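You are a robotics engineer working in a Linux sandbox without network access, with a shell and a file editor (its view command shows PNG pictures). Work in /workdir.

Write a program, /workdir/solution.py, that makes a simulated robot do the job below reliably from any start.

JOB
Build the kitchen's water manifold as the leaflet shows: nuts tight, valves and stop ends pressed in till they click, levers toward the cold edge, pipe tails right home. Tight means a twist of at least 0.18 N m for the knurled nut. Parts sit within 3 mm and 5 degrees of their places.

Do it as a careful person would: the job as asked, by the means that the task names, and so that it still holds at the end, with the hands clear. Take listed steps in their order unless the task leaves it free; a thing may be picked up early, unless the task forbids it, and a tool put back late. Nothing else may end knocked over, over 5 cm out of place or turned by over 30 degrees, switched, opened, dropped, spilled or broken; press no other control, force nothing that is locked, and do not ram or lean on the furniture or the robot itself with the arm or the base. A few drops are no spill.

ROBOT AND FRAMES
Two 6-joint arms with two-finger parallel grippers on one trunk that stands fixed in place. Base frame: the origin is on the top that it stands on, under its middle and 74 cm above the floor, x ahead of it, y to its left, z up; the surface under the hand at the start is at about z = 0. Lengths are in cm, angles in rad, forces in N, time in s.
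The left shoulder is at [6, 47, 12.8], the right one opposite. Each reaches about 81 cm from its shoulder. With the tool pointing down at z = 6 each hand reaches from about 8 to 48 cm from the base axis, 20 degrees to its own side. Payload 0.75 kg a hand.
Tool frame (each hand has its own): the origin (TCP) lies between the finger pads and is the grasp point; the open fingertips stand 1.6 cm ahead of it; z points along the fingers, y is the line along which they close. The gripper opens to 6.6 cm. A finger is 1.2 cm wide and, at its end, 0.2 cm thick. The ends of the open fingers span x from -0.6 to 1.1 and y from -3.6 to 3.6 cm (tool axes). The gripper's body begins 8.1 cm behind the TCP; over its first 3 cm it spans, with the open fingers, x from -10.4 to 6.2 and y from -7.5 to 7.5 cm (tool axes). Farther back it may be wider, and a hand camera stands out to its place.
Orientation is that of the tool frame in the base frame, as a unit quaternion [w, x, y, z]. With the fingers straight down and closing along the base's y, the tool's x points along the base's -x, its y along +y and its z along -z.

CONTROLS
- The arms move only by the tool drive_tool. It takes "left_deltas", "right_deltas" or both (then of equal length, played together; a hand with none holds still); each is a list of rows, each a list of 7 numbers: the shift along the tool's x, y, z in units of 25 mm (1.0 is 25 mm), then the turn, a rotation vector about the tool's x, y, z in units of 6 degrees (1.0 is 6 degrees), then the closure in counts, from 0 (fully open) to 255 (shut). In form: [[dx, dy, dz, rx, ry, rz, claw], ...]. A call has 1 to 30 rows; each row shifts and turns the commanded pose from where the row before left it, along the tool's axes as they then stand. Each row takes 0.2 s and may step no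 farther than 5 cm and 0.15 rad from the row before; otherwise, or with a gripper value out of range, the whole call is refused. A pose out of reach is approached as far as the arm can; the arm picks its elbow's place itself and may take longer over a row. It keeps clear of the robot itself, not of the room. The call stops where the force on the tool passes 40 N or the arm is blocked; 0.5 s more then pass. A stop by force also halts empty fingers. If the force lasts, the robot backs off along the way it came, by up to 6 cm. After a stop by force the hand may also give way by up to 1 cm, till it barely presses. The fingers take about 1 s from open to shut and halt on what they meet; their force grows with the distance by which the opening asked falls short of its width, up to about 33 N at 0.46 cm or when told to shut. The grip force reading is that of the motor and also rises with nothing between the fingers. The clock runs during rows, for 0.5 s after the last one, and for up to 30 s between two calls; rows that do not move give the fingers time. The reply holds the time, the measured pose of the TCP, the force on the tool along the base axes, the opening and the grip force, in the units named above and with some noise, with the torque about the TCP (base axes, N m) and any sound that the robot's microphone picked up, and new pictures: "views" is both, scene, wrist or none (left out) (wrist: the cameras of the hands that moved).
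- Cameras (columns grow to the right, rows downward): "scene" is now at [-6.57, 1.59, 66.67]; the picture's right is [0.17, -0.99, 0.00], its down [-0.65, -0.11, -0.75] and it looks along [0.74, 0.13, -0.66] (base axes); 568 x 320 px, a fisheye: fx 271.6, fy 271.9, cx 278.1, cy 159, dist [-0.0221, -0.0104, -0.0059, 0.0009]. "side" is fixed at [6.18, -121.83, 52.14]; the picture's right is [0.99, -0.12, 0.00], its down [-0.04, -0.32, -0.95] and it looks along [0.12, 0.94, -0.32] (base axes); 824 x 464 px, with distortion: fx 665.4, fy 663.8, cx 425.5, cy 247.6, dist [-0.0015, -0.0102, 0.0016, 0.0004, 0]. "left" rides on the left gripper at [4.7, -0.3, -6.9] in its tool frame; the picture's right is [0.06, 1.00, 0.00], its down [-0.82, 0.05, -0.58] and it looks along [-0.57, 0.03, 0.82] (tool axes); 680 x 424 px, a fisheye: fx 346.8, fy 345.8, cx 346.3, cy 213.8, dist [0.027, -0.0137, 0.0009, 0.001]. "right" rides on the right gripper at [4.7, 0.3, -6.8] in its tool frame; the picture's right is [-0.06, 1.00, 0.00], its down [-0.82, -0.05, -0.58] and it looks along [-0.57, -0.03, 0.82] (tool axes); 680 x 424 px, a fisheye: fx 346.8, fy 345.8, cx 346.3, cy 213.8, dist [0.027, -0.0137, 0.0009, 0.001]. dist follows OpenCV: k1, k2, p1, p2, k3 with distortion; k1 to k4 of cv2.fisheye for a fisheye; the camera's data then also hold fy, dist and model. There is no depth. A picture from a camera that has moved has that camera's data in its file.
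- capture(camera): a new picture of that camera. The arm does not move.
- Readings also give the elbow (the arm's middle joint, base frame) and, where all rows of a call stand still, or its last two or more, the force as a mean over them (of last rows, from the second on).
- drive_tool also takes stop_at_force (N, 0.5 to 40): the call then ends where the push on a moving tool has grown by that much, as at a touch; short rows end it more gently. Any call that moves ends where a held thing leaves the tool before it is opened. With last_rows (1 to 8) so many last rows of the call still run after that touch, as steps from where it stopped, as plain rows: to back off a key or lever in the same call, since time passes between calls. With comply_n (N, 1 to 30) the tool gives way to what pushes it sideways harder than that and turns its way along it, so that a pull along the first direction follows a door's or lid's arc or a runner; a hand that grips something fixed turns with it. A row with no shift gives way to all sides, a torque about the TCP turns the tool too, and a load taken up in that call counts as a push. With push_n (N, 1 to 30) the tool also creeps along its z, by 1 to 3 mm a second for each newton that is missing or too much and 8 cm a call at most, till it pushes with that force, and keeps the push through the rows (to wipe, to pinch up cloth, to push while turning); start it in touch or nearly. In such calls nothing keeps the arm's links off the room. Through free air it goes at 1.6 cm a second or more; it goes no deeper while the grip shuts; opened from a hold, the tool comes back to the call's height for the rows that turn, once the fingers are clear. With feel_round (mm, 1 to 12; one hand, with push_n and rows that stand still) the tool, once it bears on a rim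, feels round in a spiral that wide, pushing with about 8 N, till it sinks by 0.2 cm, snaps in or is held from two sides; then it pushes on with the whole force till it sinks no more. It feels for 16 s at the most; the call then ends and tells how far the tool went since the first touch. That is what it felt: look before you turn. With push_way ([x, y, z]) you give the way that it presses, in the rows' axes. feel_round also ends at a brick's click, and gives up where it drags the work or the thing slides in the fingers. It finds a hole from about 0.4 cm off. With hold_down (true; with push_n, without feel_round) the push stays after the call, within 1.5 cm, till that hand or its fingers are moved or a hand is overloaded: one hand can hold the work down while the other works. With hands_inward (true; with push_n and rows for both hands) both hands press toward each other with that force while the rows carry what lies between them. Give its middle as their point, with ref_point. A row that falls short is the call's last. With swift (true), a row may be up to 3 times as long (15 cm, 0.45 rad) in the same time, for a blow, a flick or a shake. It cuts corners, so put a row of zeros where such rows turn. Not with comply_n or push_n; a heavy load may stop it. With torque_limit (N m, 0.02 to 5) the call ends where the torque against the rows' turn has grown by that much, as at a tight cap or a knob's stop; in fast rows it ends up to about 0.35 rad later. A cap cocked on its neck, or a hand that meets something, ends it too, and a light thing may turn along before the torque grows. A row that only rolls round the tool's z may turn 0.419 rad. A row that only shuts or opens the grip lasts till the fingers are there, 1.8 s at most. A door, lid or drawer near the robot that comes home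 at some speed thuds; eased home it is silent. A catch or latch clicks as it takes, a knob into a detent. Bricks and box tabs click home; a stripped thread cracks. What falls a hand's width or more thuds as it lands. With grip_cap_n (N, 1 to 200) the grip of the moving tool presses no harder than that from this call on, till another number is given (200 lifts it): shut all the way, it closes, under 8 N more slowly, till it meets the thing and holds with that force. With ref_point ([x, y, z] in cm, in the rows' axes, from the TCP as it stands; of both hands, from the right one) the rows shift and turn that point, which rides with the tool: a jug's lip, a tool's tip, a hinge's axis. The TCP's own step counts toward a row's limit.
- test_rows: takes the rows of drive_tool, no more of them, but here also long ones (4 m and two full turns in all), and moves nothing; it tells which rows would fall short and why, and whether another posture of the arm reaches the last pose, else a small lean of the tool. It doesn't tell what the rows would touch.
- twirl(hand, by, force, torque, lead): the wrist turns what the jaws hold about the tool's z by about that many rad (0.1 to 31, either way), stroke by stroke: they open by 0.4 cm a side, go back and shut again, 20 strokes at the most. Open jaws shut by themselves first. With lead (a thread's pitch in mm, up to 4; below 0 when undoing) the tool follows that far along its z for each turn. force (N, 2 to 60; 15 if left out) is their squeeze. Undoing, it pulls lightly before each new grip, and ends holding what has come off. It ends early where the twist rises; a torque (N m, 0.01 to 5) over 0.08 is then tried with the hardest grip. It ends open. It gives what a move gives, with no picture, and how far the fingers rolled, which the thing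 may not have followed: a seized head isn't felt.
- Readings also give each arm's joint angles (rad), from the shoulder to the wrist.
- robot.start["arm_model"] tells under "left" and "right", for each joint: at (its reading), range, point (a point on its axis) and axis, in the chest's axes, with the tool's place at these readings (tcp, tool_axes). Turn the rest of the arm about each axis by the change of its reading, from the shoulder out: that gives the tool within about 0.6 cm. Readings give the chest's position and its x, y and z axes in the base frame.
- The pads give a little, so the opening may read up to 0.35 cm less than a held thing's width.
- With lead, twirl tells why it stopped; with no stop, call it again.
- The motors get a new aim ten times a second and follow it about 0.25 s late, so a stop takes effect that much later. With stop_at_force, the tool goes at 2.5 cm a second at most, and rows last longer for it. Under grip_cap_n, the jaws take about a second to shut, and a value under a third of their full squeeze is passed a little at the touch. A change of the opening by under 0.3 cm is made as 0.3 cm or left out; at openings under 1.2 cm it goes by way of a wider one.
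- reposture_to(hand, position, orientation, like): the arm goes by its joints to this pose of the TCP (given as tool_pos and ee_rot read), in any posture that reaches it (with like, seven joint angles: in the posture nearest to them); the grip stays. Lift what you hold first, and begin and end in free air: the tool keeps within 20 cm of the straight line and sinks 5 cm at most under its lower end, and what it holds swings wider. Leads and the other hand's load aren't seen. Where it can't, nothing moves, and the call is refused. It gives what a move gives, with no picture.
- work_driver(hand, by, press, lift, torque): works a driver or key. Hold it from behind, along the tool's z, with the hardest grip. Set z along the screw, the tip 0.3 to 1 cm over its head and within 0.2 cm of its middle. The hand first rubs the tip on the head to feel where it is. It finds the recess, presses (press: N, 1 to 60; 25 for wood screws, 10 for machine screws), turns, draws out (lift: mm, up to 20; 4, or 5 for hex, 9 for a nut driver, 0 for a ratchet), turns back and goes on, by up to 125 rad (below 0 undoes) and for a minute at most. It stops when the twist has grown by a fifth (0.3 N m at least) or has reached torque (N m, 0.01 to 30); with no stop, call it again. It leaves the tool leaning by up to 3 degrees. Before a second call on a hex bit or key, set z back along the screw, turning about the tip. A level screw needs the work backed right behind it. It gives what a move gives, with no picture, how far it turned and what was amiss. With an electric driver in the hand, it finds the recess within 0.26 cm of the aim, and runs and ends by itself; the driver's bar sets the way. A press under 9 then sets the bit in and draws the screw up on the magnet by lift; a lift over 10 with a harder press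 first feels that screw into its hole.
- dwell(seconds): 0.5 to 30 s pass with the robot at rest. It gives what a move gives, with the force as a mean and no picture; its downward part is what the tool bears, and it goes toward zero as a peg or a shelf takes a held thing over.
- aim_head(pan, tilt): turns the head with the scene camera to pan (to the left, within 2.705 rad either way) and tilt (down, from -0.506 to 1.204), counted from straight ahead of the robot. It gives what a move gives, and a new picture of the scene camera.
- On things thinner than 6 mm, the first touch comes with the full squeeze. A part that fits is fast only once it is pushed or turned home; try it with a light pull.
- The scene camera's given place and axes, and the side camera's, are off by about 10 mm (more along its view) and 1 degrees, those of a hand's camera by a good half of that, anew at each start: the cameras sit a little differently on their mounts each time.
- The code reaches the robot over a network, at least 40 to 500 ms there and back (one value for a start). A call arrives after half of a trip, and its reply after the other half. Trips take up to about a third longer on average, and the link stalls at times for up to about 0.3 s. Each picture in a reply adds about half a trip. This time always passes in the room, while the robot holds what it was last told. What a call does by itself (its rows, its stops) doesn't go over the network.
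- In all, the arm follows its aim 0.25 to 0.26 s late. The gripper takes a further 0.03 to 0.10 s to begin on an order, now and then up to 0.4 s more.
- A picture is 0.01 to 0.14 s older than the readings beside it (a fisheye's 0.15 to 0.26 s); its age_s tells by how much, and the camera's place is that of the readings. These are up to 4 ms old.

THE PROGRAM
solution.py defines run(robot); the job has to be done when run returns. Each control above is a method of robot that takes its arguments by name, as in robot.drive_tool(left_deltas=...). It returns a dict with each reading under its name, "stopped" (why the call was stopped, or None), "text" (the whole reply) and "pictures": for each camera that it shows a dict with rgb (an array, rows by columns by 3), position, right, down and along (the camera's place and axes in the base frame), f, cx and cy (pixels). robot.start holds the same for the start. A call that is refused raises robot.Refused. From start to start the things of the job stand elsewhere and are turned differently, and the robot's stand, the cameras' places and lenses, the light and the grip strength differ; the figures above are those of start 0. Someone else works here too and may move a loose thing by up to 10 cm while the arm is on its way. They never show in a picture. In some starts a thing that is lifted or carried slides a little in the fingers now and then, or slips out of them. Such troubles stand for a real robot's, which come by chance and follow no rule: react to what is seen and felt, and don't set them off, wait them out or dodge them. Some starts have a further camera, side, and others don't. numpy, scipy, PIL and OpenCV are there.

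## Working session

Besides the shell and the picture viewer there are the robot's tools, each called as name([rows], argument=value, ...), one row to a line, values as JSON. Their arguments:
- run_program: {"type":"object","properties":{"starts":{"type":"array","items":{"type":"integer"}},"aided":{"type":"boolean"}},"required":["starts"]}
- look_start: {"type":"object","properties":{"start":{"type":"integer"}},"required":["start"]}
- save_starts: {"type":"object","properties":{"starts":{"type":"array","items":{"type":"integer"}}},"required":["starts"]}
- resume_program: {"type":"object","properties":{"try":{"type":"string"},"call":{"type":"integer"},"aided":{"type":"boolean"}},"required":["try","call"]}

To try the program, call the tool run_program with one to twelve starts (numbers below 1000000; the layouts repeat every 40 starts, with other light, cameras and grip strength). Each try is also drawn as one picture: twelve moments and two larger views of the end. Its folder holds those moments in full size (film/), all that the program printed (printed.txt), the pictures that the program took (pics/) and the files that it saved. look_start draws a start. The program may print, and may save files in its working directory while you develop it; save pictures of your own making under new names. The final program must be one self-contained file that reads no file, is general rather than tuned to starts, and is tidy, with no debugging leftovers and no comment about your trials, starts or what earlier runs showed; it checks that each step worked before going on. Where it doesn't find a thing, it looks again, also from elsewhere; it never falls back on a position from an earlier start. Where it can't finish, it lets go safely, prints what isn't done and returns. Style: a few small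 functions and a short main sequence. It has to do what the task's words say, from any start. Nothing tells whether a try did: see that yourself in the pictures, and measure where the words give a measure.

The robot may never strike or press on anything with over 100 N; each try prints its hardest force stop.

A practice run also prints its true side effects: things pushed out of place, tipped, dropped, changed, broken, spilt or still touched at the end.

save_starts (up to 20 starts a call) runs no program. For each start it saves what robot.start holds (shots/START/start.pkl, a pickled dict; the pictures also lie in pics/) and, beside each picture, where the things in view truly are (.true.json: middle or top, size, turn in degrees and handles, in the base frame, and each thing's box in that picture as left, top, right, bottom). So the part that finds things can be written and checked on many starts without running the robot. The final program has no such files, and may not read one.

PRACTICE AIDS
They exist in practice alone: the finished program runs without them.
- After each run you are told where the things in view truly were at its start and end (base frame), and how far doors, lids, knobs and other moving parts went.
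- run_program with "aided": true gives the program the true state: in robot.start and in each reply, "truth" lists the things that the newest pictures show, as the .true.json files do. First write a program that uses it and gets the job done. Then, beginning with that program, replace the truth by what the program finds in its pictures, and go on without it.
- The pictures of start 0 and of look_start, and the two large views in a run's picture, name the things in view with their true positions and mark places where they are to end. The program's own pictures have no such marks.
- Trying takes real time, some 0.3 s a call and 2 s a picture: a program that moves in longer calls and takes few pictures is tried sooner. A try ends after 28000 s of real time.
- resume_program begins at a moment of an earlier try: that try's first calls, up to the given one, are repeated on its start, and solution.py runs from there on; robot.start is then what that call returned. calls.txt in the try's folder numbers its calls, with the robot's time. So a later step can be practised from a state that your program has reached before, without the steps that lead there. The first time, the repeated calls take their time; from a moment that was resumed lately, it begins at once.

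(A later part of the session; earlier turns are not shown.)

```bash
cd /workdir; cat src/d_sight.py src/e_arm.py
```

```text
# ---------------------------------------------------------------- sight

def picture_pose(picture):
    u, _, v = np.linalg.svd(np.array([picture["right"], picture["down"], picture["along"]]).T)
    return shift(*picture["position"]) @ turn(*Rotation.from_matrix(u @ v).as_rotvec())


def contrast(inner, outer):
    """Weights of red, green and blue that tell one colour from another beside it, whatever the shade."""
    a, b = unit(np.array(COLOURS[inner], float)), unit(np.array(COLOURS[outer or "wood"], float))
    if inner == outer:
        return np.zeros(3)
    if inner in ("black", "hole"):
        return -b / 2
    if outer in ("black", "hole"):
        return a / 2
    return unit(a - (a @ b) * b)


class View:
    """A hand camera's picture, with the readings that belong to it."""

    def __init__(self, arm):
        self.arm, self.joints, self.reading, self.opening = arm, arm.joints, arm.reading, arm.opening
        self.picture = arm.reply["pictures"][arm.side]
        self.rgb = self.picture["rgb"].astype(np.float32)
        self.told, self.likenesses = picture_pose(self.picture), {}
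        self.place()

    def place(self):
        correction = self.arm.correction(self.joints)
        self.pose, self.tool = correction @ self.told @ self.arm.mount, correction @ self.reading
        self.fingers = Thing("fingers", fingers(self.opening), self.tool)
        self.clear = self.shows(np.indices(self.rgb.shape[:2])[::-1].transpose(1, 2, 0)).astype(np.float32)
        for solid in self.fingers.solids:
            rim = self.pixels(apply(self.tool, solid.outline(apply(inv(self.tool), self.pose[:3, 3]), 0.02)[0]))
            if len(rim):
                cv2.fillPoly(self.clear, [rim.astype(np.int32)], 0)

    def pixels(self, points):
        p, local = self.picture, (points - self.pose[:3, 3]) @ self.pose[:3, :3]
        radius = norm(local[..., :2], axis=-1, keepdims=True) + 1e-9
        angle = np.arctan2(radius, local[..., 2:])
        bent = angle * np.polyval([*p["dist"][::-1], 1], np.minimum(angle, 1.4) ** 2)
        return local[..., :2] * bent / radius * (p["f"], p["fy"]) + (p["cx"], p["cy"])

    def shows(self, pixels):
        size = np.array(self.rgb.shape[1::-1])
        return ((pixels > 4) & (pixels < size - 5)).all(-1) & (norm(pixels - size / 2, axis=-1) < 0.53 * size[0])

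    def sample(self, pixels, image=None):
        return cv2.remap(self.rgb if image is None else image, pixels.astype(np.float32), None, cv2.INTER_LINEAR,
                         borderMode=cv2.BORDER_REPLICATE)

    def cast(self, points, things):
        """For the rays toward these points: the solids that they meet first, and how far away."""
        solids, runs = [None], [np.full(len(points), 1e3)]
        for thing in things:
            eye = apply(inv(thing.pose), self.pose[:3, 3])
            rays = unit(points - self.pose[:3, 3]) @ thing.pose[:3, :3]
            solids += thing.solids
            runs += [solid.entry(eye, rays) for solid in thing.solids]
        return np.array(solids)[np.argmin(runs, 0)], np.min(runs, 0)


class Edges:
    """The visible outline of a thing in one view, and where the picture has it."""

    def __init__(self, view, thing, others):
        self.view = view
        eye, focal = apply(inv(thing.pose), view.pose[:3, 3]), view.picture["f"]
        sharp = [solid for solid in thing.solids if solid.sharp]
        outlines = [solid.outline(eye, 4 / focal) for solid in sharp]
        owners = np.repeat(sharp, [len(points) for points, _ in outlines])
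        points, normals = (np.vstack(column) for column in zip(*outlines))
        depth = norm(points - eye, axis=1)
        aside = normals * depth[:, None] / focal
        scene = [thing, *others] + [view.fingers] * (thing.name != "fingers")
        inner, _ = view.cast(apply(thing.pose, points - 1.5 * aside), scene)
        outer, run = view.cast(apply(thing.pose, points + 2 * aside), scene)
        weights = np.array([contrast(a.colour, b and b.colour) for a, b in zip(owners, outer)]).reshape(-1, 3)
        keep = (inner == owners) & (run > depth - 0.6) & weights.any(1)
        keep &= view.shows(view.pixels(apply(thing.pose, points)))
        self.points, self.aside, self.weights, self.owners = points[keep], aside[keep], weights[keep], owners[keep]
        self.scale = focal / np.median(depth) if len(depth) else 1

    def seek(self, pose, reach):
        """Looks for the strongest edge within reach (cm) of each point."""
        self.targets = self.view.pixels(apply(pose, self.points))
        self.normals = unit(self.view.pixels(apply(pose, self.points + self.aside)) - self.targets)
        self.width = max(2.0, reach * self.scale)
        self.found = np.zeros(len(self.points), bool)
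        if not len(self.points):
            return
        steps = np.arange(-self.width - 2, self.width + 2.01, 0.5)
        lines = self.targets[:, None] + steps[:, None] * self.normals[:, None]
        along = self.normals[:, None, ::-1] * (1, -1)
        profile = np.einsum("nlc,nc->nl", sum(self.view.sample(lines + k * along) for k in (-1, 0, 1)), self.weights)
        slope = cv2.GaussianBlur(np.gradient(profile, axis=1) / -1.5, (9, 1), 1.4)[:, 3:-3]
        peaks = (slope[:, 1:-1] >= slope[:, :-2]) & (slope[:, 1:-1] >= slope[:, 2:])
        best = np.argmax(slope[:, 1:-1] * peaks * (1 - 0.4 * abs(steps[4:-4]) / self.width), 1)
        before, peak, after = (slope[np.arange(len(best)), best + k] for k in range(3))
        offset = steps[4 + best] + np.clip(0.25 * (before - after) / (before - 2 * peak + after - 1e-9), -0.5, 0.5)
        self.targets = self.targets + offset[:, None] * self.normals
        self.found = (peak > 2) & (peak >= before) & (peak >= after)

    def misses(self, pose):
        return ((self.view.pixels(apply(pose, self.points)) - self.targets) * self.normals).sum(1)[self.found]


def fit(thing, views, others, give, reach=0.7, frame=None):
    """A copy of the thing, moved till its outline lies on the pictures' edges; give tells how freely it may turn
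    about and shift along the frame's axes, or its own. Its support is the share of the outline that was found."""
    def misses(six):
        return np.concatenate([edge.misses(frame @ step(six) @ local) for edge in edges])

    frame = thing.pose if frame is None else frame
    fitted, local, six = thing.at(thing.pose), inv(frame) @ thing.pose, np.zeros(6)
    for share in (1, 0.7, 0.4, 0.2, 0.1, 0.1):
        edges = [Edges(view, fitted, others) for view in views]
        for edge in edges:
            edge.seek(fitted.pose, share * reach)
        slack = np.concatenate([np.full(edge.found.sum(), max(0.6, edge.width / 4)) for edge in edges])
        for _ in range(4):
            six, fitted.certainty = improve(misses, six, np.array(give), slack)
        fitted.pose = frame @ step(six) @ local
    fitted.seen = sum(len(edge.points) for edge in edges)
    fitted.support = (abs(misses(six)) < 2 * slack).sum() / (fitted.seen + 5)
    return fitted


def best_fit(thing, view, others, give, frame, motions=(), enough=0):
    """The better of a wide and a narrow fit. Where its support is not enough, the thing is also sought after each
    of the frame's motions."""
    def attempt(motion, reach=0.7):
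        return fit(thing.at(frame @ motion @ inv(frame) @ thing.pose), [view], others, give, reach, frame)

    near = max((attempt(np.eye(4), reach) for reach in (0.7, 0.25)), key=lambda seen: seen.support)
    far = max(map(attempt, motions), key=lambda seen: seen.support) if near.support < enough else near
    return far if far.support > near.support + 0.08 and far.seen > near.seen / 2 else near


def lever_turn(part, view, others):
    """The turn about its axis that brings a valve's lever to where the view surely shows it; else no turn."""
    if LEVER[0] not in part.solids or abs(unit(part.pose[:3, 3] - view.pose[:3, 3]) @ part.pose[:3, 0]) > 0.7:
        return np.eye(4)
    body, offers = Thing("body", part.solids[:-len(LEVER)], part.pose), [(0.3, 0)]
    for angle in np.arange(-45, 46, 9) * DEG:
        seen = fit(Thing("lever", LEVER, part.pose @ turn(z=angle)), [view], [body, *others],
                   (0.001, 0.001, 0.15, 0.02, 0.02, 0.02), 0.35)
        angle = gap(part.pose, seen.pose)[2]
        offers.append((seen.support - 0.15 * abs(angle), angle))
    note("  lever", max(offers)[0], max(offers)[1] / DEG)
    return turn(z=max(offers)[1])


def likeness(view, colour):
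    """A picture that is 1 where the view has this colour, and 0 where it has not."""
    if colour not in view.likenesses:
        red, green, blue = np.log(cv2.GaussianBlur(view.rgb, (0, 0), 0.7) + 15).transpose(2, 0, 1)
        warm, cool = red - green, blue - green
        around = cv2.medianBlur(np.uint8(np.clip(128 + 200 * (cool - warm), 0, 255)), 61) / 200 - 0.64
        bright = cv2.medianBlur(np.uint8(40 * red), 61) / 40
        tests = {"red": [warm - 0.5, 2 * (cool + 0.35)], "blue": [cool - warm - 0.6],
                 "copper": [warm - 0.42, -0.25 - cool], "brass": [-0.7 - cool, 0.6 - warm],
                 "white": [1.5 * (cool - warm - around - 0.1), 0.35 - abs(cool - warm), green - bright + 0.5],
                 "black": [bright - 0.45 - red, 0.4 - abs(cool - warm)],
                 "hole": [np.maximum(bright - 0.35 - green, warm - 0.42)]}[colour]
        view.likenesses[colour] = np.clip(0.5 + np.min(tests, 0) / 0.25, 0, 1).astype(np.float32)
    return view.likenesses[colour]


def filling(views, colour, points):
    """How well each point of a grid has the colour in the views that show it, steep views counting most."""
    total, seen = 0, 0.01
    for view in views:
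        pixels = view.pixels(points)
        weight = view.sample(pixels, view.clear) * unit(points - view.pose[:3, 3])[..., 2] ** 6
        total, seen = total + weight * view.sample(pixels, likeness(view, colour)), seen + weight
    return (total / seen).astype(np.float32)


def search(thing, marks, views, area, yaws, count):
    """Likely poses of a thing that may be shifted within the area and turned by any of the yaws.
    Each mark is a colour and a height at which the thing is cut and compared with the views."""
    cell = 0.25
    half = int((max(norm(apply(thing.pose, s.corners)[:, :2], axis=1).max() for s in thing.solids) + 1) / cell)
    own = np.stack(np.meshgrid(*[np.arange(-half, half + 1) * cell] * 2), -1)
    floor = np.stack(np.meshgrid(*(np.arange(low - half * cell, high + half * cell, cell) for low, high in area)), -1)
    scores = 0
    for colour, height in marks:
        inside = (thing.distance(np.insert(own, 2, height, -1), colour) < 0).astype(np.float32)
        rim = cv2.dilate(inside, cv2.getStructuringElement(cv2.MORPH_ELLIPSE, (9, 9))) - inside
        pattern, filled = inside / inside.sum() - rim / rim.sum(), filling(views, colour, np.insert(floor, 2, height, -1))
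        turned = (cv2.warpAffine(pattern, cv2.getRotationMatrix2D((half, half), -yaw / DEG, 1), pattern.shape) for yaw in yaws)
        scores = scores + np.array([cv2.matchTemplate(filled, one, cv2.TM_CCORR) for one in turned]) / len(marks)
    best, found = scores.max(0), []
    while len(found) < count and best.max() > 0.15:
        row, column = np.unravel_index(best.argmax(), best.shape)
        yaw = yaws[scores[:, row, column].argmax()]
        found.append((best.max(), shift(*floor[row + half, column + half]) @ turn(z=yaw) @ thing.pose))
        cv2.circle(best, (int(column), int(row)), 7, 0, -1)
    return found


# ---------------------------------------------------------------- arms

UPPER, FORE, HAND, CRANK = np.hypot(5.95, 30), 30.0, 19.975, np.arctan2(5.95, 30)
JOINT_LOW = np.array([-2.9, -1.2, 0.45, -2.2, 0.3, -2.98])
JOINT_HIGH = np.array([2.9, 1.18, 2.8, 2.2, 2.14, 2.98])
DRAG = np.array([0.17, 0.96, 0.47, 0.14, 0.19, 0.26]) * DEG
HOOK = np.array([0.9, 1.0, 1.2, 1.1, 1.1, 1.1]) * DEG
STIFFNESS = np.array([100, 290, 370, 50, 60, 12]) * 100.0
SHOULDER = np.array([0, 1, 0, 0, 0, 0])
ROW_UNITS = np.array([6 * DEG] * 3 + [2.5] * 3)
OVERREACH, MOST_TRIM = 0.07, 2 * DEG
FULL_OPENING, CAMERA = 6.6, np.array([4.7, 0, -6.8])


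def lower_limits(load):
    """The joints' lower limits. With a manifold the elbow has to stay well bent, or its friction reads as a blow."""
    return JOINT_LOW + (0, 0, 0.4 * bool(load and "manifold" in load.name), 0, 0, 0)


class Arm:
    """One arm. Its readings are corrected by joint offsets and a camera mount that calibrate() finds,
    and its commands lead each joint by the friction that it drags and the load that bends it."""

    def __init__(self, robot, side):
        self.robot, self.side, self.sign = robot, side, 1 if side == "left" else -1
        self.shoulder, self.home = np.array([6.0, 47.0 * self.sign, 12.8]), hand_pose((34, 52 * self.sign, 27), 0)
        self.offsets, self.mount = np.zeros(6), np.eye(4)
        self.claw, self.held, self.hold, self.width, self.clicked = 0, None, None, 0.0, False
        self.take(robot.start)
        self.restart()

    def take(self, reply):
        w, x, y, z = reply[self.side + "_ee_rot"]
        self.reading = shift(*reply[self.side + "_tool_pos"]) @ turn(*Rotation.from_quat([x, y, z, w]).as_rotvec())
        self.joints = np.delete(reply[self.side + "_joint angles"], 2)
        self.opening, self.reply = reply[self.side + "_opening"], reply
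        self.twist = -self.reading[:3, 2] @ reply[self.side + "_wrist_torque"]
        self.force = np.array(reply[self.side + "_force"])
        self.clicked |= any(line.startswith("heard") and "snap" in line for line in reply["text"].splitlines())
        if self.held:
            self.held.pose = self.pose @ inv(self.hold)

    def restart(self):
        self.command, self.aim, self.known = self.reading, self.joints, False
        self.lead, self.trim, self.press = np.zeros(6), np.zeros(6), 0.0

    def align(self):
        """Tells the robot the command afresh, as it drifts over many rows and is lost at a stop."""
        if not self.known:
            self.command, self.known = self.reading, True
        x, y, z, w = Rotation.from_matrix(self.command[:3, :3]).as_quat()
        with suppress(self.robot.Refused):
            self.take(self.robot.reposture_to(hand=self.side, position=self.command[:3, 3].tolist(),
                                              orientation=[w, x, y, z], like=np.insert(self.joints, 2, 0).tolist()))

    def forward(self, q):
        s = -self.sign
        return (shift(*self.shoulder) @ turn(z=s * q[0]) @ turn(y=q[1]) @ shift(5.95, 0, 30) @ turn(y=q[2])
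                @ shift(z=FORE) @ turn(z=s * q[3]) @ turn(y=q[4]) @ turn(z=s * q[5]) @ shift(z=HAND))

    def pose_at(self, q):
        return self.forward(q + self.offsets)

    def joints_for(self, poses):
        x, y, z = np.moveaxis(poses[..., :3, 3] - HAND * poses[..., :3, 2] - self.shoulder, -1, 0)
        swing, s = np.arctan2(y, x), -self.sign
        bend = np.arccos(np.clip((x * x + y * y + z * z - UPPER ** 2 - FORE ** 2) / (2 * UPPER * FORE), -1, 1))
        rise = np.arctan2(np.hypot(x, y), z) - np.arctan2(FORE * np.sin(bend), UPPER + FORE * np.cos(bend))
        east, north, up = np.moveaxis(poses[..., :3, :3], (-2, -1), (0, 1))
        out, across = east * np.cos(swing) + north * np.sin(swing), north * np.cos(swing) - east * np.sin(swing)
        cos, sin = np.cos(rise + bend), np.sin(rise + bend)
        under, along = out * cos - up * sin, out * sin + up * cos
        return np.stack([s * swing, rise - CRANK, bend + CRANK, s * np.arctan2(across[2], under[2]),
                         np.arccos(np.clip(along[2], -1, 1)), s * np.arctan2(along[1], -along[0])], -1) - self.offsets

    def room(self, poses, load=None):
        """How far (rad) the joints stay inside their working range at these poses; below 0 is out of reach."""
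        q = self.joints_for(poses)
        return np.minimum(q - lower_limits(load), JOINT_HIGH - q).min(-1)

    def within_reach(self, pose, slack=0.0):
        """The pose, drawn toward the shoulder if the arm is too short for it."""
        inward = unit((self.shoulder - pose[:3, 3]) * (1, 1, 0))
        least = lower_limits(self.held)[2] - slack
        while self.joints_for(pose)[2] < least and inward @ (self.shoulder - pose[:3, 3]) > 20:
            pose = shift(*inward / 4) @ pose
        return pose

    def sag(self, q):
        """How far the arm's weight, less the force with which it is to press down, bends each joint."""
        def energy(q):
            tool = self.pose_at(q)
            return 480 * np.cos(q[1] + CRANK) + (10.6 - self.press) * tool[2, 3] - 8.1 * HAND * tool[2, 2]
        return (energy(q) - np.array([energy(q + nudge) for nudge in 1e-4 * np.eye(6)])) / 1e-4 / STIFFNESS

    def correction(self, q):
        return self.pose_at(q) @ inv(self.forward(q))

    @property
    def pose(self):
        return self.correction(self.joints) @ self.reading

    def at_home(self):
        return norm(self.pose[:3, 3] - self.home[:3, 3]) < 5

    def path(self, goals, pace=3.0):
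        """Joint angles, a row each, along straight lines through the goals where the joints allow it."""
        rows = [self.aim]
        for goal in goals:
            a, b, start = rows[-1], self.joints_for(goal), self.pose_at(rows[-1])
            count = int(np.ceil(max(norm(goal[:3, 3] - start[:3, 3]) / pace, abs(b - a).sum() / 0.25,
                                    norm(gap(start, goal)[:3]) / 0.1, abs(b - a)[5] / 0.1, 1)))
            shares = np.linspace(0, 1, count + 1)[1:, None]
            swung = a + shares * (b - a)
            straight = np.array([self.pose_at(q) for q in swung])
            straight[:, :3, 3] = start[:3, 3] + shares * (goal[:3, 3] - start[:3, 3])
            rows += list(self.joints_for(straight) if self.room(straight).min() > -0.05 else swung)
        return rows[1:]

    def drive(self, rows, views="none", **options):
        """Plays the rows; returns why the arm stopped short, or None."""
        self.take(self.robot.drive_tool(**{self.side + "_deltas": [[*map(float, row), self.claw] for row in rows]},
                                        views=views, **options))
        if self.reply["stopped"]:
            note("  STOP", self.reply["stopped"], self.pose[:3, 3])
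            self.restart()
        if self.held and self.opening < self.width - 0.6:
            name, self.held = self.held.name, None
            raise Mishap(f"the {name} slipped out of the fingers")
        return self.reply["stopped"]

    def follow(self, path, rest=0, views="none", **options):
        """Goes along the joint angles. Returns whether the torque limit, if one is given, ended the move."""
        if not self.known:
            self.align()
        rows = []
        for q in [*path, *[path[-1]] * rest]:
            self.lead, self.aim = np.clip(self.lead + (q - self.aim) / (0.15 * DEG), -1, 1), q
            first, six = self.command, gap(self.command, self.forward(q + DRAG * self.lead + self.trim - self.sag(q)))
            count = int(np.ceil(max(norm(six[:3]) / 0.145, norm(six[3:]) / 4.8, 1)))
            for share in np.linspace(0, 1, count + 1)[1:]:
                rows.append(np.roll(gap(self.command, first @ step(share * six)) / ROW_UNITS, 3))
                self.command = first @ step(share * six)
        for first in range(0, len(rows), 30):
            if stop := self.drive(rows[first:first + 30], views if first + 30 >= len(rows) else "none", **options):
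                if "torque grew" not in stop:
                    raise Mishap(f"the {self.side} arm {stop}")
                return True
        return False

    def move(self, *goals, pace=3.0, **options):
        self.follow(self.path([self.within_reach(goal, OVERREACH) for goal in goals], pace), **options)

    def settle(self, goal, way, tolerance, point=(0, 0, 0)):
        """Brings a point of the tool exactly to its place, with each joint ready to go on along the way."""
        if self.room(goal, self.held) < -OVERREACH:
            raise Mishap(f"the {self.side} arm does not reach its place")
        q = self.joints_for(goal)
        away = q - self.joints_for(shift(*way) @ goal)
        self.follow(self.path([goal], 1.2))
        for _ in range(4):
            miss = apply(self.pose, point) - apply(goal, point)
            note("  settle", miss, (q - self.joints) / DEG, self.trim / DEG)
            if norm(np.cross(miss, way)) < tolerance and norm(miss) < 0.3:
                break
            hook = HOOK * np.where(abs(away) > 0.2 * DEG, np.sign(away), np.where(self.lead > 0, -1, 1))
            self.trim = np.clip(self.trim + (q - self.joints) * (self.lead * hook < -0.5 * HOOK), -MOST_TRIM, MOST_TRIM)
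            self.follow(self.path([self.pose_at(q + hook)], 1.5) + [q + share * hook for share in np.linspace(1, 0, 8)])
        if norm(apply(self.pose, point) - apply(goal, point)) > 0.8:
            raise Mishap(f"the {self.side} arm does not get to its place")

    def wound(self, q):
        """How far the hand is rolled in the sense that tightens."""
        return -self.sign * q[5]

    def wind(self, angle, about=(0, 0, 0), **options):
        """Rolls the hand to this angle, keeping a point of the tool where it is."""
        end, centre = np.r_[self.aim[:5], -self.sign * angle], apply(self.pose_at(self.aim), about)
        poses = map(self.pose_at, np.linspace(self.aim, end, 2 + int(norm(end - self.aim) / 0.13))[1:])
        return self.follow([self.joints_for(shift(*centre - apply(pose, about)) @ pose) for pose in poses], **options)

    def nudge(self, angle):
        """Turns the command a little about the hand's axis."""
        self.command = self.command @ turn(z=angle)
        self.drive([(0, 0, 0, 0, 0, angle / ROW_UNITS[0])])

    def bear(self, force):
        """Presses straight down with this force, and no other, from where the hand stands.
        Only the shoulder is led past its friction, so the other joints hold still."""
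        self.aim = np.where(SHOULDER, self.joints, self.aim) if self.press and force else self.joints
        self.lead, self.press = np.sign(force) * SHOULDER, force
        self.follow([self.aim], rest=1)

    def grip(self, opening, views="none"):
        self.claw = int(round(255 * np.clip(1 - opening / FULL_OPENING, 0, 1)))
        self.drive(np.zeros((2, 6)), views)
```

```bash
cd /workdir; cat src/f_calib.py src/g_kinds.py src/h_bench.py
```

```text
# ---------------------------------------------------------------- calibration

WORKPLACE = np.array([28.0, 4.0, 0.0])
PLATE_MARKS = [("red", 0.81), ("blue", 0.81)]
MOUNT_SPREAD = np.array([0.5 * DEG] * 3 + [0.5, 0.5, 1.0])
OFFSET_SPREAD = np.array([1.2, 0.4, 0.4, 3, 3, 3]) * DEG


def sight_fingers(view):
    starts = [view.fingers.at(view.tool @ shift(x, 0, z)) for x in (-0.7, 0.7) for z in (-1.6, 0, 1.6)]
    return max((fit(start, [view], [], [0.02] * 3 + [1] * 3, 1.0) for start in starts), key=lambda f: f.support)


def sight_plate(view, guess, doubt, yaws):
    area = [(middle - doubt, middle + doubt) for middle in guess.pose[:2, 3]]
    poses = search(guess.at(np.eye(4)), PLATE_MARKS, [view], area, yaws, 3)
    fits = [fit(guess.at(pose), [view], [], [0.1] * 3 + [2] * 3, 0.9) for _, pose in poses]
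    return max((f for f in fits if f.support > 0.7 and f.seen > 100), key=lambda f: f.support * f.seen, default=None)


def adjust(arms, plate, sightings):
    """Finds the joint offsets, the camera mounts and the plate's pose that explain the sightings best."""
    def settle(x):
        plate.pose = flat @ shift(*x[:2]) @ turn(z=x[2])
        for arm, own in zip(arms, x[3:].reshape(-1, 12)):
            arm.offsets, arm.mount = own[:6], step(own[6:])

    def misses(x):
        settle(x)
        return np.concatenate([
            root @ gap(view.told @ view.arm.mount @ seen,
                       view.reading if name == "fingers" else inv(view.arm.correction(view.joints)) @ plate.pose)
            for view, name, seen, root in sightings])

    flat = shift(*plate.pose[:2, 3]) @ turn(z=heading(plate.pose[:, 0]))
    spread = np.concatenate([[10, 10, 0.5]] + [OFFSET_SPREAD, MOUNT_SPREAD] * len(arms))
    x = np.zeros(len(spread))
    for _ in range(8):
        x, _ = improve(lambda x: misses(x) / 6, x, spread, 0.4)
    return misses(x)


def sighting(view, thing):
    floor = np.diag([0.1 * DEG] * 3 + [0.02] * 3) ** 2
    doubt = inv(thing.certainty + 1e-3 * np.eye(6)) + floor
    return view, thing.name, inv(view.pose) @ thing.pose, np.linalg.cholesky(inv(doubt)).T


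def facing(target, azimuth, lean, distance, roll=0.0, slant=0.34):
    """A tool pose whose camera sees the target this far away, and by the slant off the fingers' direction."""
    pose = hand_pose((0, 0, 0), azimuth, lean) @ turn(x=roll)
    return shift(*(target - apply(pose, CAMERA + distance * np.array([-np.sin(slant), 0, np.cos(slant)])))) @ pose


TOUR = [(0, .45, 0), (-.7, .1, .3), (-1.5, -.1, -.3), (-1.6, .4, .2), (-.6, -.4, 0), (0, .1, -.35), (.7, -.3, .3),
        (1.6, .1, -.3), (1.5, -.4, .2), (.7, .5, 0), (.2, .6, .3), (-.4, .6, -.3)]


def calibrate(arms):
    """Each hand looks at its own fingers, and at the plate from many sides. Returns the plate."""
    board, sightings, known = Thing("plate", plate(), shift(*WORKPLACE)), [], False
    for arm in arms:
        arm.move(arm.home)
    for arm in arms:
        views = []
        for swing, lean, roll in TOUR * 2:
            middle = board.pose[:3, 3]
            goal = arm.within_reach(facing(middle, heading(middle - arm.shoulder) + swing, lean, 27, roll))
            if len(views) == len(TOUR) or arm.room(goal) < 0 or (goal @ shift(z=-HAND))[0, 3] < 14:
                continue
            arm.move(goal, rest=2, views="wrist")
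            view = View(arm)
            if len(views) < 2:
                sightings.append(sighting(view, sight_fingers(view)))
                adjust(arms, board, sightings)
                view.place()
            yaws = heading(board.pose[:, 0]) + np.arange(-8, 9, 4) * DEG if known else np.arange(0, 360, 5) * DEG
            seen = sight_plate(view, board, 7 if known else 20, yaws)
            if seen:
                board.pose, known = seen.pose, True
                views.append(view)
                sightings.append(sighting(view, seen))
                misses = adjust(arms, board, sightings)
                note("cal", arm.side, round(seen.support, 2), seen.seen, np.median(abs(misses)), abs(misses).max())
        arm.move(arm.home)
    return board


# ---------------------------------------------------------------- kinds of parts

HOLD = np.dtype([("pose", float, (4, 4)), ("width", float), ("price", float)])
SPARE, PAD = 1.0, (0.3, 0, 0.9)
ROUND, ENDS = turns(15), turns(180)
FROM_ABOVE = np.array([0, 8, -8, 16, -16, 24, -24, 32, -32, 42, -42]) * DEG
FROM_ASIDE = np.array([90, -90, 75, -75, 105, -105]) * DEG
FROM_BELOW = [np.pi]
PEG_FEET = {"red valve": 1.2, "blue valve": 1.2, "stop end": 1.2, "pipe": 0.8}


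def lying(radius, length, roll=0):
    return shift(z=radius) @ turn(y=np.pi / 2) @ turn(z=roll) @ shift(z=-length / 2)


def overturned(height):
    return shift(z=height) @ turn(x=np.pi)


def pinches(point, width, azimuths, leans, pad=PAD, price=0):
    """Holds that bring a place on the pads to a point of the part: the tool's pose in the part's frame, the width
    and a price. Leaning back costs extra, as the part then hides its seat from the camera."""
    return [(hand_pose(point, azimuth, lean) @ inv(shift(*pad)), width, price + 0.6 * (-1 < lean < -0.2))
            for azimuth in azimuths for lean in leans]


class Kind:
    """A part's shape and number, the turns that leave it the same, the ways to hold it, and the ways it may rest:
    each of these is a pose with marks and yaws for search()."""

    def __init__(self, name, solids, count, symmetry, pinches, rests):
        self.name, self.solids, self.count, self.pinches, self.rests = name, solids, count, pinches, rests
        self.symmetry = np.array([turn(z=angle) for angle in symmetry])
        self.points = skin(solids, 0.8)

    @cached_property
    def holds(self):
        shape = Thing(self.name, self.solids, np.eye(4))
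        return np.array([(pose, width, price) for pose, width, price in self.pinches
                         if all(shape.distance(apply(pose, hand_points(width + spare))).min() > 0.08
                                for spare in (0.4, SPARE))], HOLD)


def manifold_kind(name, colour):
    return Kind(name, manifold(colour), 1, [0],
                [hold for x in (0, -1.5, 1.5, -3, 3) for hold in pinches((x, 0, 1), 2.6, ENDS, FROM_ABOVE, price=abs(x) / 3)],
                [(shift(z=0.6), [(colour, 4.7), (colour, 2.3), ("brass", 2)], turns(3))])


def valve_kind(colour):
    over_lever = [end + angle * DEG for end in ENDS for angle in (-24, -12, 0, 12, 24)]
    return Kind(colour + " valve", valve(colour), 3, [0],
                pinches((0, 0, 4.4), 2.6, ROUND, FROM_ABOVE)
                + [hold for z in (2.8, 5.5) for hold in pinches((0, 0, z), 2.6, ROUND, FROM_ASIDE)]
                + pinches((0, -0.5, 3), 3.6, over_lever, FROM_ASIDE, (0.3, 0, 0.6))
                + pinches((0, 0, 0.3), 1.5, ROUND, [*FROM_ASIDE[:2], *FROM_BELOW]),
                [(shift(z=1.2), [(colour, 7.1), ("white", 5.8)], turns(15))]
                + [(lying(1.3, 6, roll * DEG), [(colour, 1.3), ("white", 0.7)], turns(10)) for roll in (20, 160)])


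KINDS = {kind.name: kind for kind in (
    manifold_kind("hot manifold", "red"), manifold_kind("cold manifold", "blue"), valve_kind("red"), valve_kind("blue"),
    Kind("clamp", clamp(), 2, ENDS,
         [hold for x in (0, -1.5, 1.5) for hold in pinches((x, 0, 1.15), 2.0, ENDS, FROM_ABOVE, price=abs(x) / 4)]
         + [hold for x in (-4, 4) for hold in pinches((x, 0, 1.15), 2.0, ENDS, FROM_ABOVE, (0.3, 0, 1.25), 1.2)]
         + [hold for x in (-3, 3) for hold in pinches((x, 0, 1.15), 2.0, ENDS, FROM_BELOW, (0.4, 0, 1.4))],
         [(shift(z=0.4), [("white", 1.79)], turns(5, 180)), (overturned(1.8), [("white", 0.89)], turns(5, 180))]),
    Kind("nut", nut(), 2, ROUND,
         pinches((0, 0, 1.05), 2.4, ROUND, [0, *FROM_ASIDE[:2], *FROM_BELOW], (0.2, 0, 0.95)),
         [(shift(z=0.4), [("black", 1.5)], [0]), (overturned(2), [("black", 1)], [0])]),
    Kind("stop end", stop_end(), 2, ROUND,
         pinches((0, 0, 2.35), 2.4, ROUND, [*FROM_ABOVE, *FROM_ASIDE[:2]])
         + pinches((0, 0, 0.4), 1.5, ROUND, [*FROM_ASIDE[:2], *FROM_BELOW]),
         [(shift(z=1.2), [("black", 4.1)], [0]), (lying(1.2, 4), [("black", 1.2)], turns(20)),
          (overturned(3), [("black", 1.4)], [0])]),
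    Kind("pipe", pipe(), 6, ROUND,
         [hold for z in (4.3, 5.2) for hold in pinches((0, 0, z), 1.5, ROUND, FROM_ABOVE[FROM_ABOVE > -0.2], price=z / 3 - 1.4)]
         + pinches((0, 0, 2.5), 1.5, ROUND, FROM_ASIDE, (0.3, 0, 1.05)),
         [(shift(z=0.8), [("copper", 7.7), ("copper", 5), ("copper", 3)], [0]),
          (lying(0.75, 7), [("copper", 0.75)], turns(10, 180))]))}


# ---------------------------------------------------------------- the bench and what is on it

# A seat's place is given on the plate. A part that is let down into it with the force may stop this much short.
# It is home when it looks no more than this much too high or, where no such height is given, when it has clicked.
NUTS, PUSH_FITS = 3, 4
Seat = namedtuple("Seat", "step name x y z yaw force short high")
SEATS = ([Seat(1, name, 0, y, FLOOR, 0, 6, 0.55, 0.3) for name, y in (("hot manifold", ROW), ("cold manifold", -ROW))]
         + [Seat(2, "clamp", x, 0, 3.1, np.pi / 2, 7, 0.5, 0.35) for x in (-STUD, STUD)]
         + [Seat(3, "nut", x, 0, 4.5, 0, 7, 1.4, 0.6) for x in (-STUD, STUD)]
         + [Seat(4, name, x, y, 4.28, 0, 12, 0.8, None)
            for name, y in (("red valve", ROW), ("blue valve", -ROW)) for x in PORTS[:3]]
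         + [Seat(5, "stop end", PORTS[3], y, 4.28, 0, 12, 0.8, None) for y in (ROW, -ROW)]
         + [Seat(6, "pipe", x, y, 8.3, 0, 7, 0.8, 0.3) for y in (ROW, -ROW) for x in PORTS[:3]])

AREA = ((8, 56), (-60, 64))
LOOKOUTS = {"left": [(32, 54, -90), (32, 40, -90), (32, 27, -80), (40, 38, 0), (29, 34, -20), (24, 12, -55)],
            "right": [(27, -48, 85), (27, -35, 90), (27, -22, 80), (29, -40, 10), (25, -24, 35), (24, -6, 60)]}
ROBOT = ([rod(4.7, (0, 4.5)), rod(3.7, (0, 11))]
         + [block((-20, 2 - k / 2), (-1.9, 1.9), (0, 12 + 1.5 * k)) for k in range(20)]
         + [rod(radius, (0, top), at=shift(6, y)) for y in (47, -47) for radius, top in ((10.3, 2), (9.3, 14), (5, 40))])
TRAY_AND_LEAFLET = ([block((11, 32), (-17, 13), (0, 7)), block((14, 30), (-15, 11), (7, 11))]
                    + [block((17.5 + x, 40), (16, 51), (0, 1.43 * (x + 1))) for x in range(14)])


def middle(thing):
    return apply(thing.pose, (thing.low + thing.high) / 2)


def upright(thing):
    return thing.pose[2, 2] > 0.9


def best_views(views, point, count=3):
    def worth(view):
        return view.sample(view.pixels(point[None, None]), view.clear)[0, 0] * unit(point - view.pose[:3, 3])[2] ** 6
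    return sorted(views, key=worth, reverse=True)[:count]


def overlap(a, b):
    return b.distance(apply(a.pose, np.linspace(a.low, a.high, 11)[3:8])).min() < 0.1


class Bench:
    """What is known of the things on the bench."""

    def __init__(self, arms):
        self.arms, self.failures = arms, 0
        self.fixtures = [Thing("robot", ROBOT, np.eye(4))]
        self.plate, self.rack, self.loose, self.fitted = None, None, [], {}

    def assembly(self):
        return [self.plate, *self.fitted.values()]

    def things(self, *but):
        return [thing for thing in [*self.assembly(), self.rack, *self.loose] if thing and thing not in but]

    def obstacles(self, *but):
        return self.things(*but) + self.fixtures

    def missing(self, name):
        return KINDS[name].count - sum(thing.name == name for thing in self.things())

    def seat_pose(self, seat):
        return self.plate.pose @ shift(seat.x, seat.y, seat.z) @ turn(z=seat.yaw)

    def due_seats(self):
        """The empty seats of the leaflet's first unfinished step, those farthest from the rack's arm first."""
        empty = [seat for seat in SEATS if seat not in self.fitted]
        return sorted((seat for seat in empty if seat.step == empty[0].step),
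                      key=lambda seat: -norm(self.seat_pose(seat)[:3, 3] - self.arms[1].shoulder))

    def seat_of(self, part):
        """The due seat that the part has entered, if any."""
        for seat in self.due_seats():
            offset = inv(self.seat_pose(seat)) @ part.pose
            near = norm(offset[:2, 3]) < 0.6 and offset[2, 3] < max(1.15, seat.short)
            if seat.name == part.name and offset[2, 2] > 0.98 and near:
                return seat
        return None

    def accept(self, seat, part):
        self.loose.remove(part)
        self.fitted[seat] = part
        for arm in self.arms:
            arm.clicked = False

    def holes(self):
        return apply(self.rack.pose, np.insert(HOLES, 2, 0, 1))

    def bare_spots(self, points, relief):
        """Poses on the bench, between the arms, at which the points stay clear of everything."""
        poses = [self.rack.pose @ shift(x, y) @ turn(z=yaw)
                 for x in range(-15, 16, 3) for y in range(16, 41, 3) for yaw in turns(30)]
        return np.array([pose for pose in poses if relief.headroom(apply(pose, points), 1.5).min() > -0.1]).reshape(-1, 4, 4)

    def stands(self, kind, relief):
        """The poses in which a part can be set aside: in an empty hole of the rack, or on the bare bench."""
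        if kind.name not in PEG_FEET:
            return self.bare_spots(kind.points, relief)
        spots = self.holes()[relief.headroom(self.holes(), 0.6) > -RACK_TOP - 0.1] + PEG_FEET[kind.name] * UP
        return np.array([shift(*spot) @ turn(z=yaw) for spot in spots for yaw in turns(30)]).reshape(-1, 4, 4)

    def may_rest(self, thing, relief):
        if upright(thing) and thing.name in PEG_FEET:
            return norm((self.holes() - thing.pose[:3, 3]) / (1, 1, 1.8), axis=1).min() < 1.3
        heights = relief.headroom(apply(thing.pose, KINDS[thing.name].points))
        return np.median(heights) > 0 and heights.min() < 1.9

    def confirm(self, guess, views):
        """The guess fitted to the views, or None if they do not bear it out."""
        thing = fit(guess, best_views(views, middle(guess)), self.things(), (0.06, 0.06, 0.3, 1, 1, 0.4), frame=shift(*middle(guess)))
        if thing.support < 0.5 or thing.seen < 40:
            return None
        thing.support += 0.1 * (upright(thing) and thing.name != "clamp")
        thing.pose = shift(z=max(0, -apply(thing.pose, KINDS[thing.name].points)[:, 2].min())) @ thing.pose
        return thing

    def candidates(self, kind, views, floor):
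        relief = Relief(self.obstacles(*self.loose))
        for rest, marks, yaws in kind.rests:
            shape = Thing(kind.name, kind.solids, shift(z=floor) @ rest)
            found = search(shape, [(colour, floor + height) for colour, height in marks], views, AREA, yaws, 80)
            guesses = [guess for guess in (shape.at(pose) for _, pose in found) if self.may_rest(guess, relief)]
            for guess in guesses[:kind.count + 3]:
                if (thing := self.confirm(guess, views)) and self.may_rest(thing, relief):
                    yield thing
        for seat in self.due_seats() if self.failures and not floor else []:
            for height in (0, 0.8) if seat.name == kind.name else []:
                thing = self.confirm(Thing(kind.name, kind.solids, shift(z=height) @ self.seat_pose(seat)), views)
                if thing and self.seat_of(thing):
                    yield thing

    def find_plate(self, views):
        """Follows the plate, with all that is on it, if it was moved."""
        def attempt(pose):
            return fit(whole.at(pose), best_views(views, pose[:3, 3], 2), [], (0.003, 0.003, 0.1, 1, 1, 0.1))

        whole = joined(self.assembly())
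        if attempt(whole.pose).support < 0.4:
            area = [(centre - 14, centre + 14) for centre in whole.pose[:2, 3]]
            marks = PLATE_MARKS + [("brass", 2.7)] * bool(self.fitted)
            poses = [whole.pose] + [pose for _, pose in search(whole.at(np.eye(4)), marks, views, area, turns(3), 4)]
            self.displace(self.assembly(), max(map(attempt, poses), key=lambda seen: seen.support).pose)

    def find_rack(self, views):
        shape = Thing("rack", rack(), np.eye(4))
        found = search(shape, [("hole", RACK_TOP + 0.01)], views, ((12, 44), (-48, -8)), np.arange(-20, 21, 2) * DEG, 1)
        if not found:
            raise Mishap("the rack is not to be seen")
        if not self.rack:
            self.fixtures.append(Thing("tray and leaflet", TRAY_AND_LEAFLET, found[0][1]))
        self.rack = shape.at(found[0][1])

    def recognise(self, views):
        """Takes the best-supported candidates that do not overlap as the loose parts."""
        self.find_plate(views)
        self.find_rack(views)
        self.loose = []
        for floor in 0, RACK_TOP, 4:
            found = [thing for kind in KINDS.values() if self.missing(kind.name)
                     for thing in self.candidates(kind, views, floor)]
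            for thing in sorted(found, key=lambda thing: -thing.support):
                note("   cand", thing.name, thing.support, thing.seen, middle(thing), thing.pose[2, 2])
                rivals = self.loose if self.seat_of(thing) else self.things(self.rack, self.plate)
                if (self.missing(thing.name) and not any(overlap(thing, known) or overlap(known, thing) for known in rivals)
                        and self.confirm(thing, views)):
                    self.loose.append(thing)
        note("SURVEY missing", {name: self.missing(name) for name in KINDS if self.missing(name)})

    def displace(self, things, pose):
        """Moves the things, as one, so that the first has this pose; returns that motion."""
        motion = pose @ inv(things[0].pose)
        for thing in things:
            thing.pose = motion @ thing.pose
        return motion

    def locate(self, things, view):
        """Moves the things, which rest on the bench as one, to where the view shows them, as far as it shows that
        surely; returns the motion."""
        whole = joined(things)
        seen = best_fit(whole, view, self.things(*things), (0.003, 0.003, 0.03, 0.5, 0.5, 0.1), whole.pose)
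        sure = np.linalg.solve(seen.certainty + np.diag([1, 1, 1, 600, 600, 1]), seen.certainty @ gap(whole.pose, seen.pose))
        note("  locate", whole.name, seen.support, seen.seen, gap(whole.pose, seen.pose) / U, sure[3:5])
        if seen.support < 0.35:
            raise Mishap(f"the {whole.name} is not where it was")
        return self.displace(things, whole.pose @ step(sure))

    def centred(self, place, site, view):
        """The place, moved into line with the bore that is to take the part, if the view shows one there."""
        bores = [(apply(thing.pose, solid.middle), thing, solid) for thing in site for solid in thing.solids
                 if solid.colour == "hole" and solid.radius > 0.7]
        for centre, host, bore in bores:
            aside = (place[:3, 3] - centre) * (1, 1, 0)
            if norm(aside) < 0.8:
                mouth = Thing("mouth", [solid for solid in host.solids if solid.distance(bore.middle) < 0.25],
                              shift(*aside) @ host.pose)
                seen = fit(mouth, [view], self.things(host), (0.002, 0.002, 0.002, 0.2, 0.2, 0.02), 0.4, shift(*centre))
                note("  mouth", seen.support, seen.seen, (seen.pose - mouth.pose)[:3, 3])
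                if seen.support > 0.6:
                    return shift(*apply(seen.pose, bore.middle) - centre - aside) @ place
        return place
```

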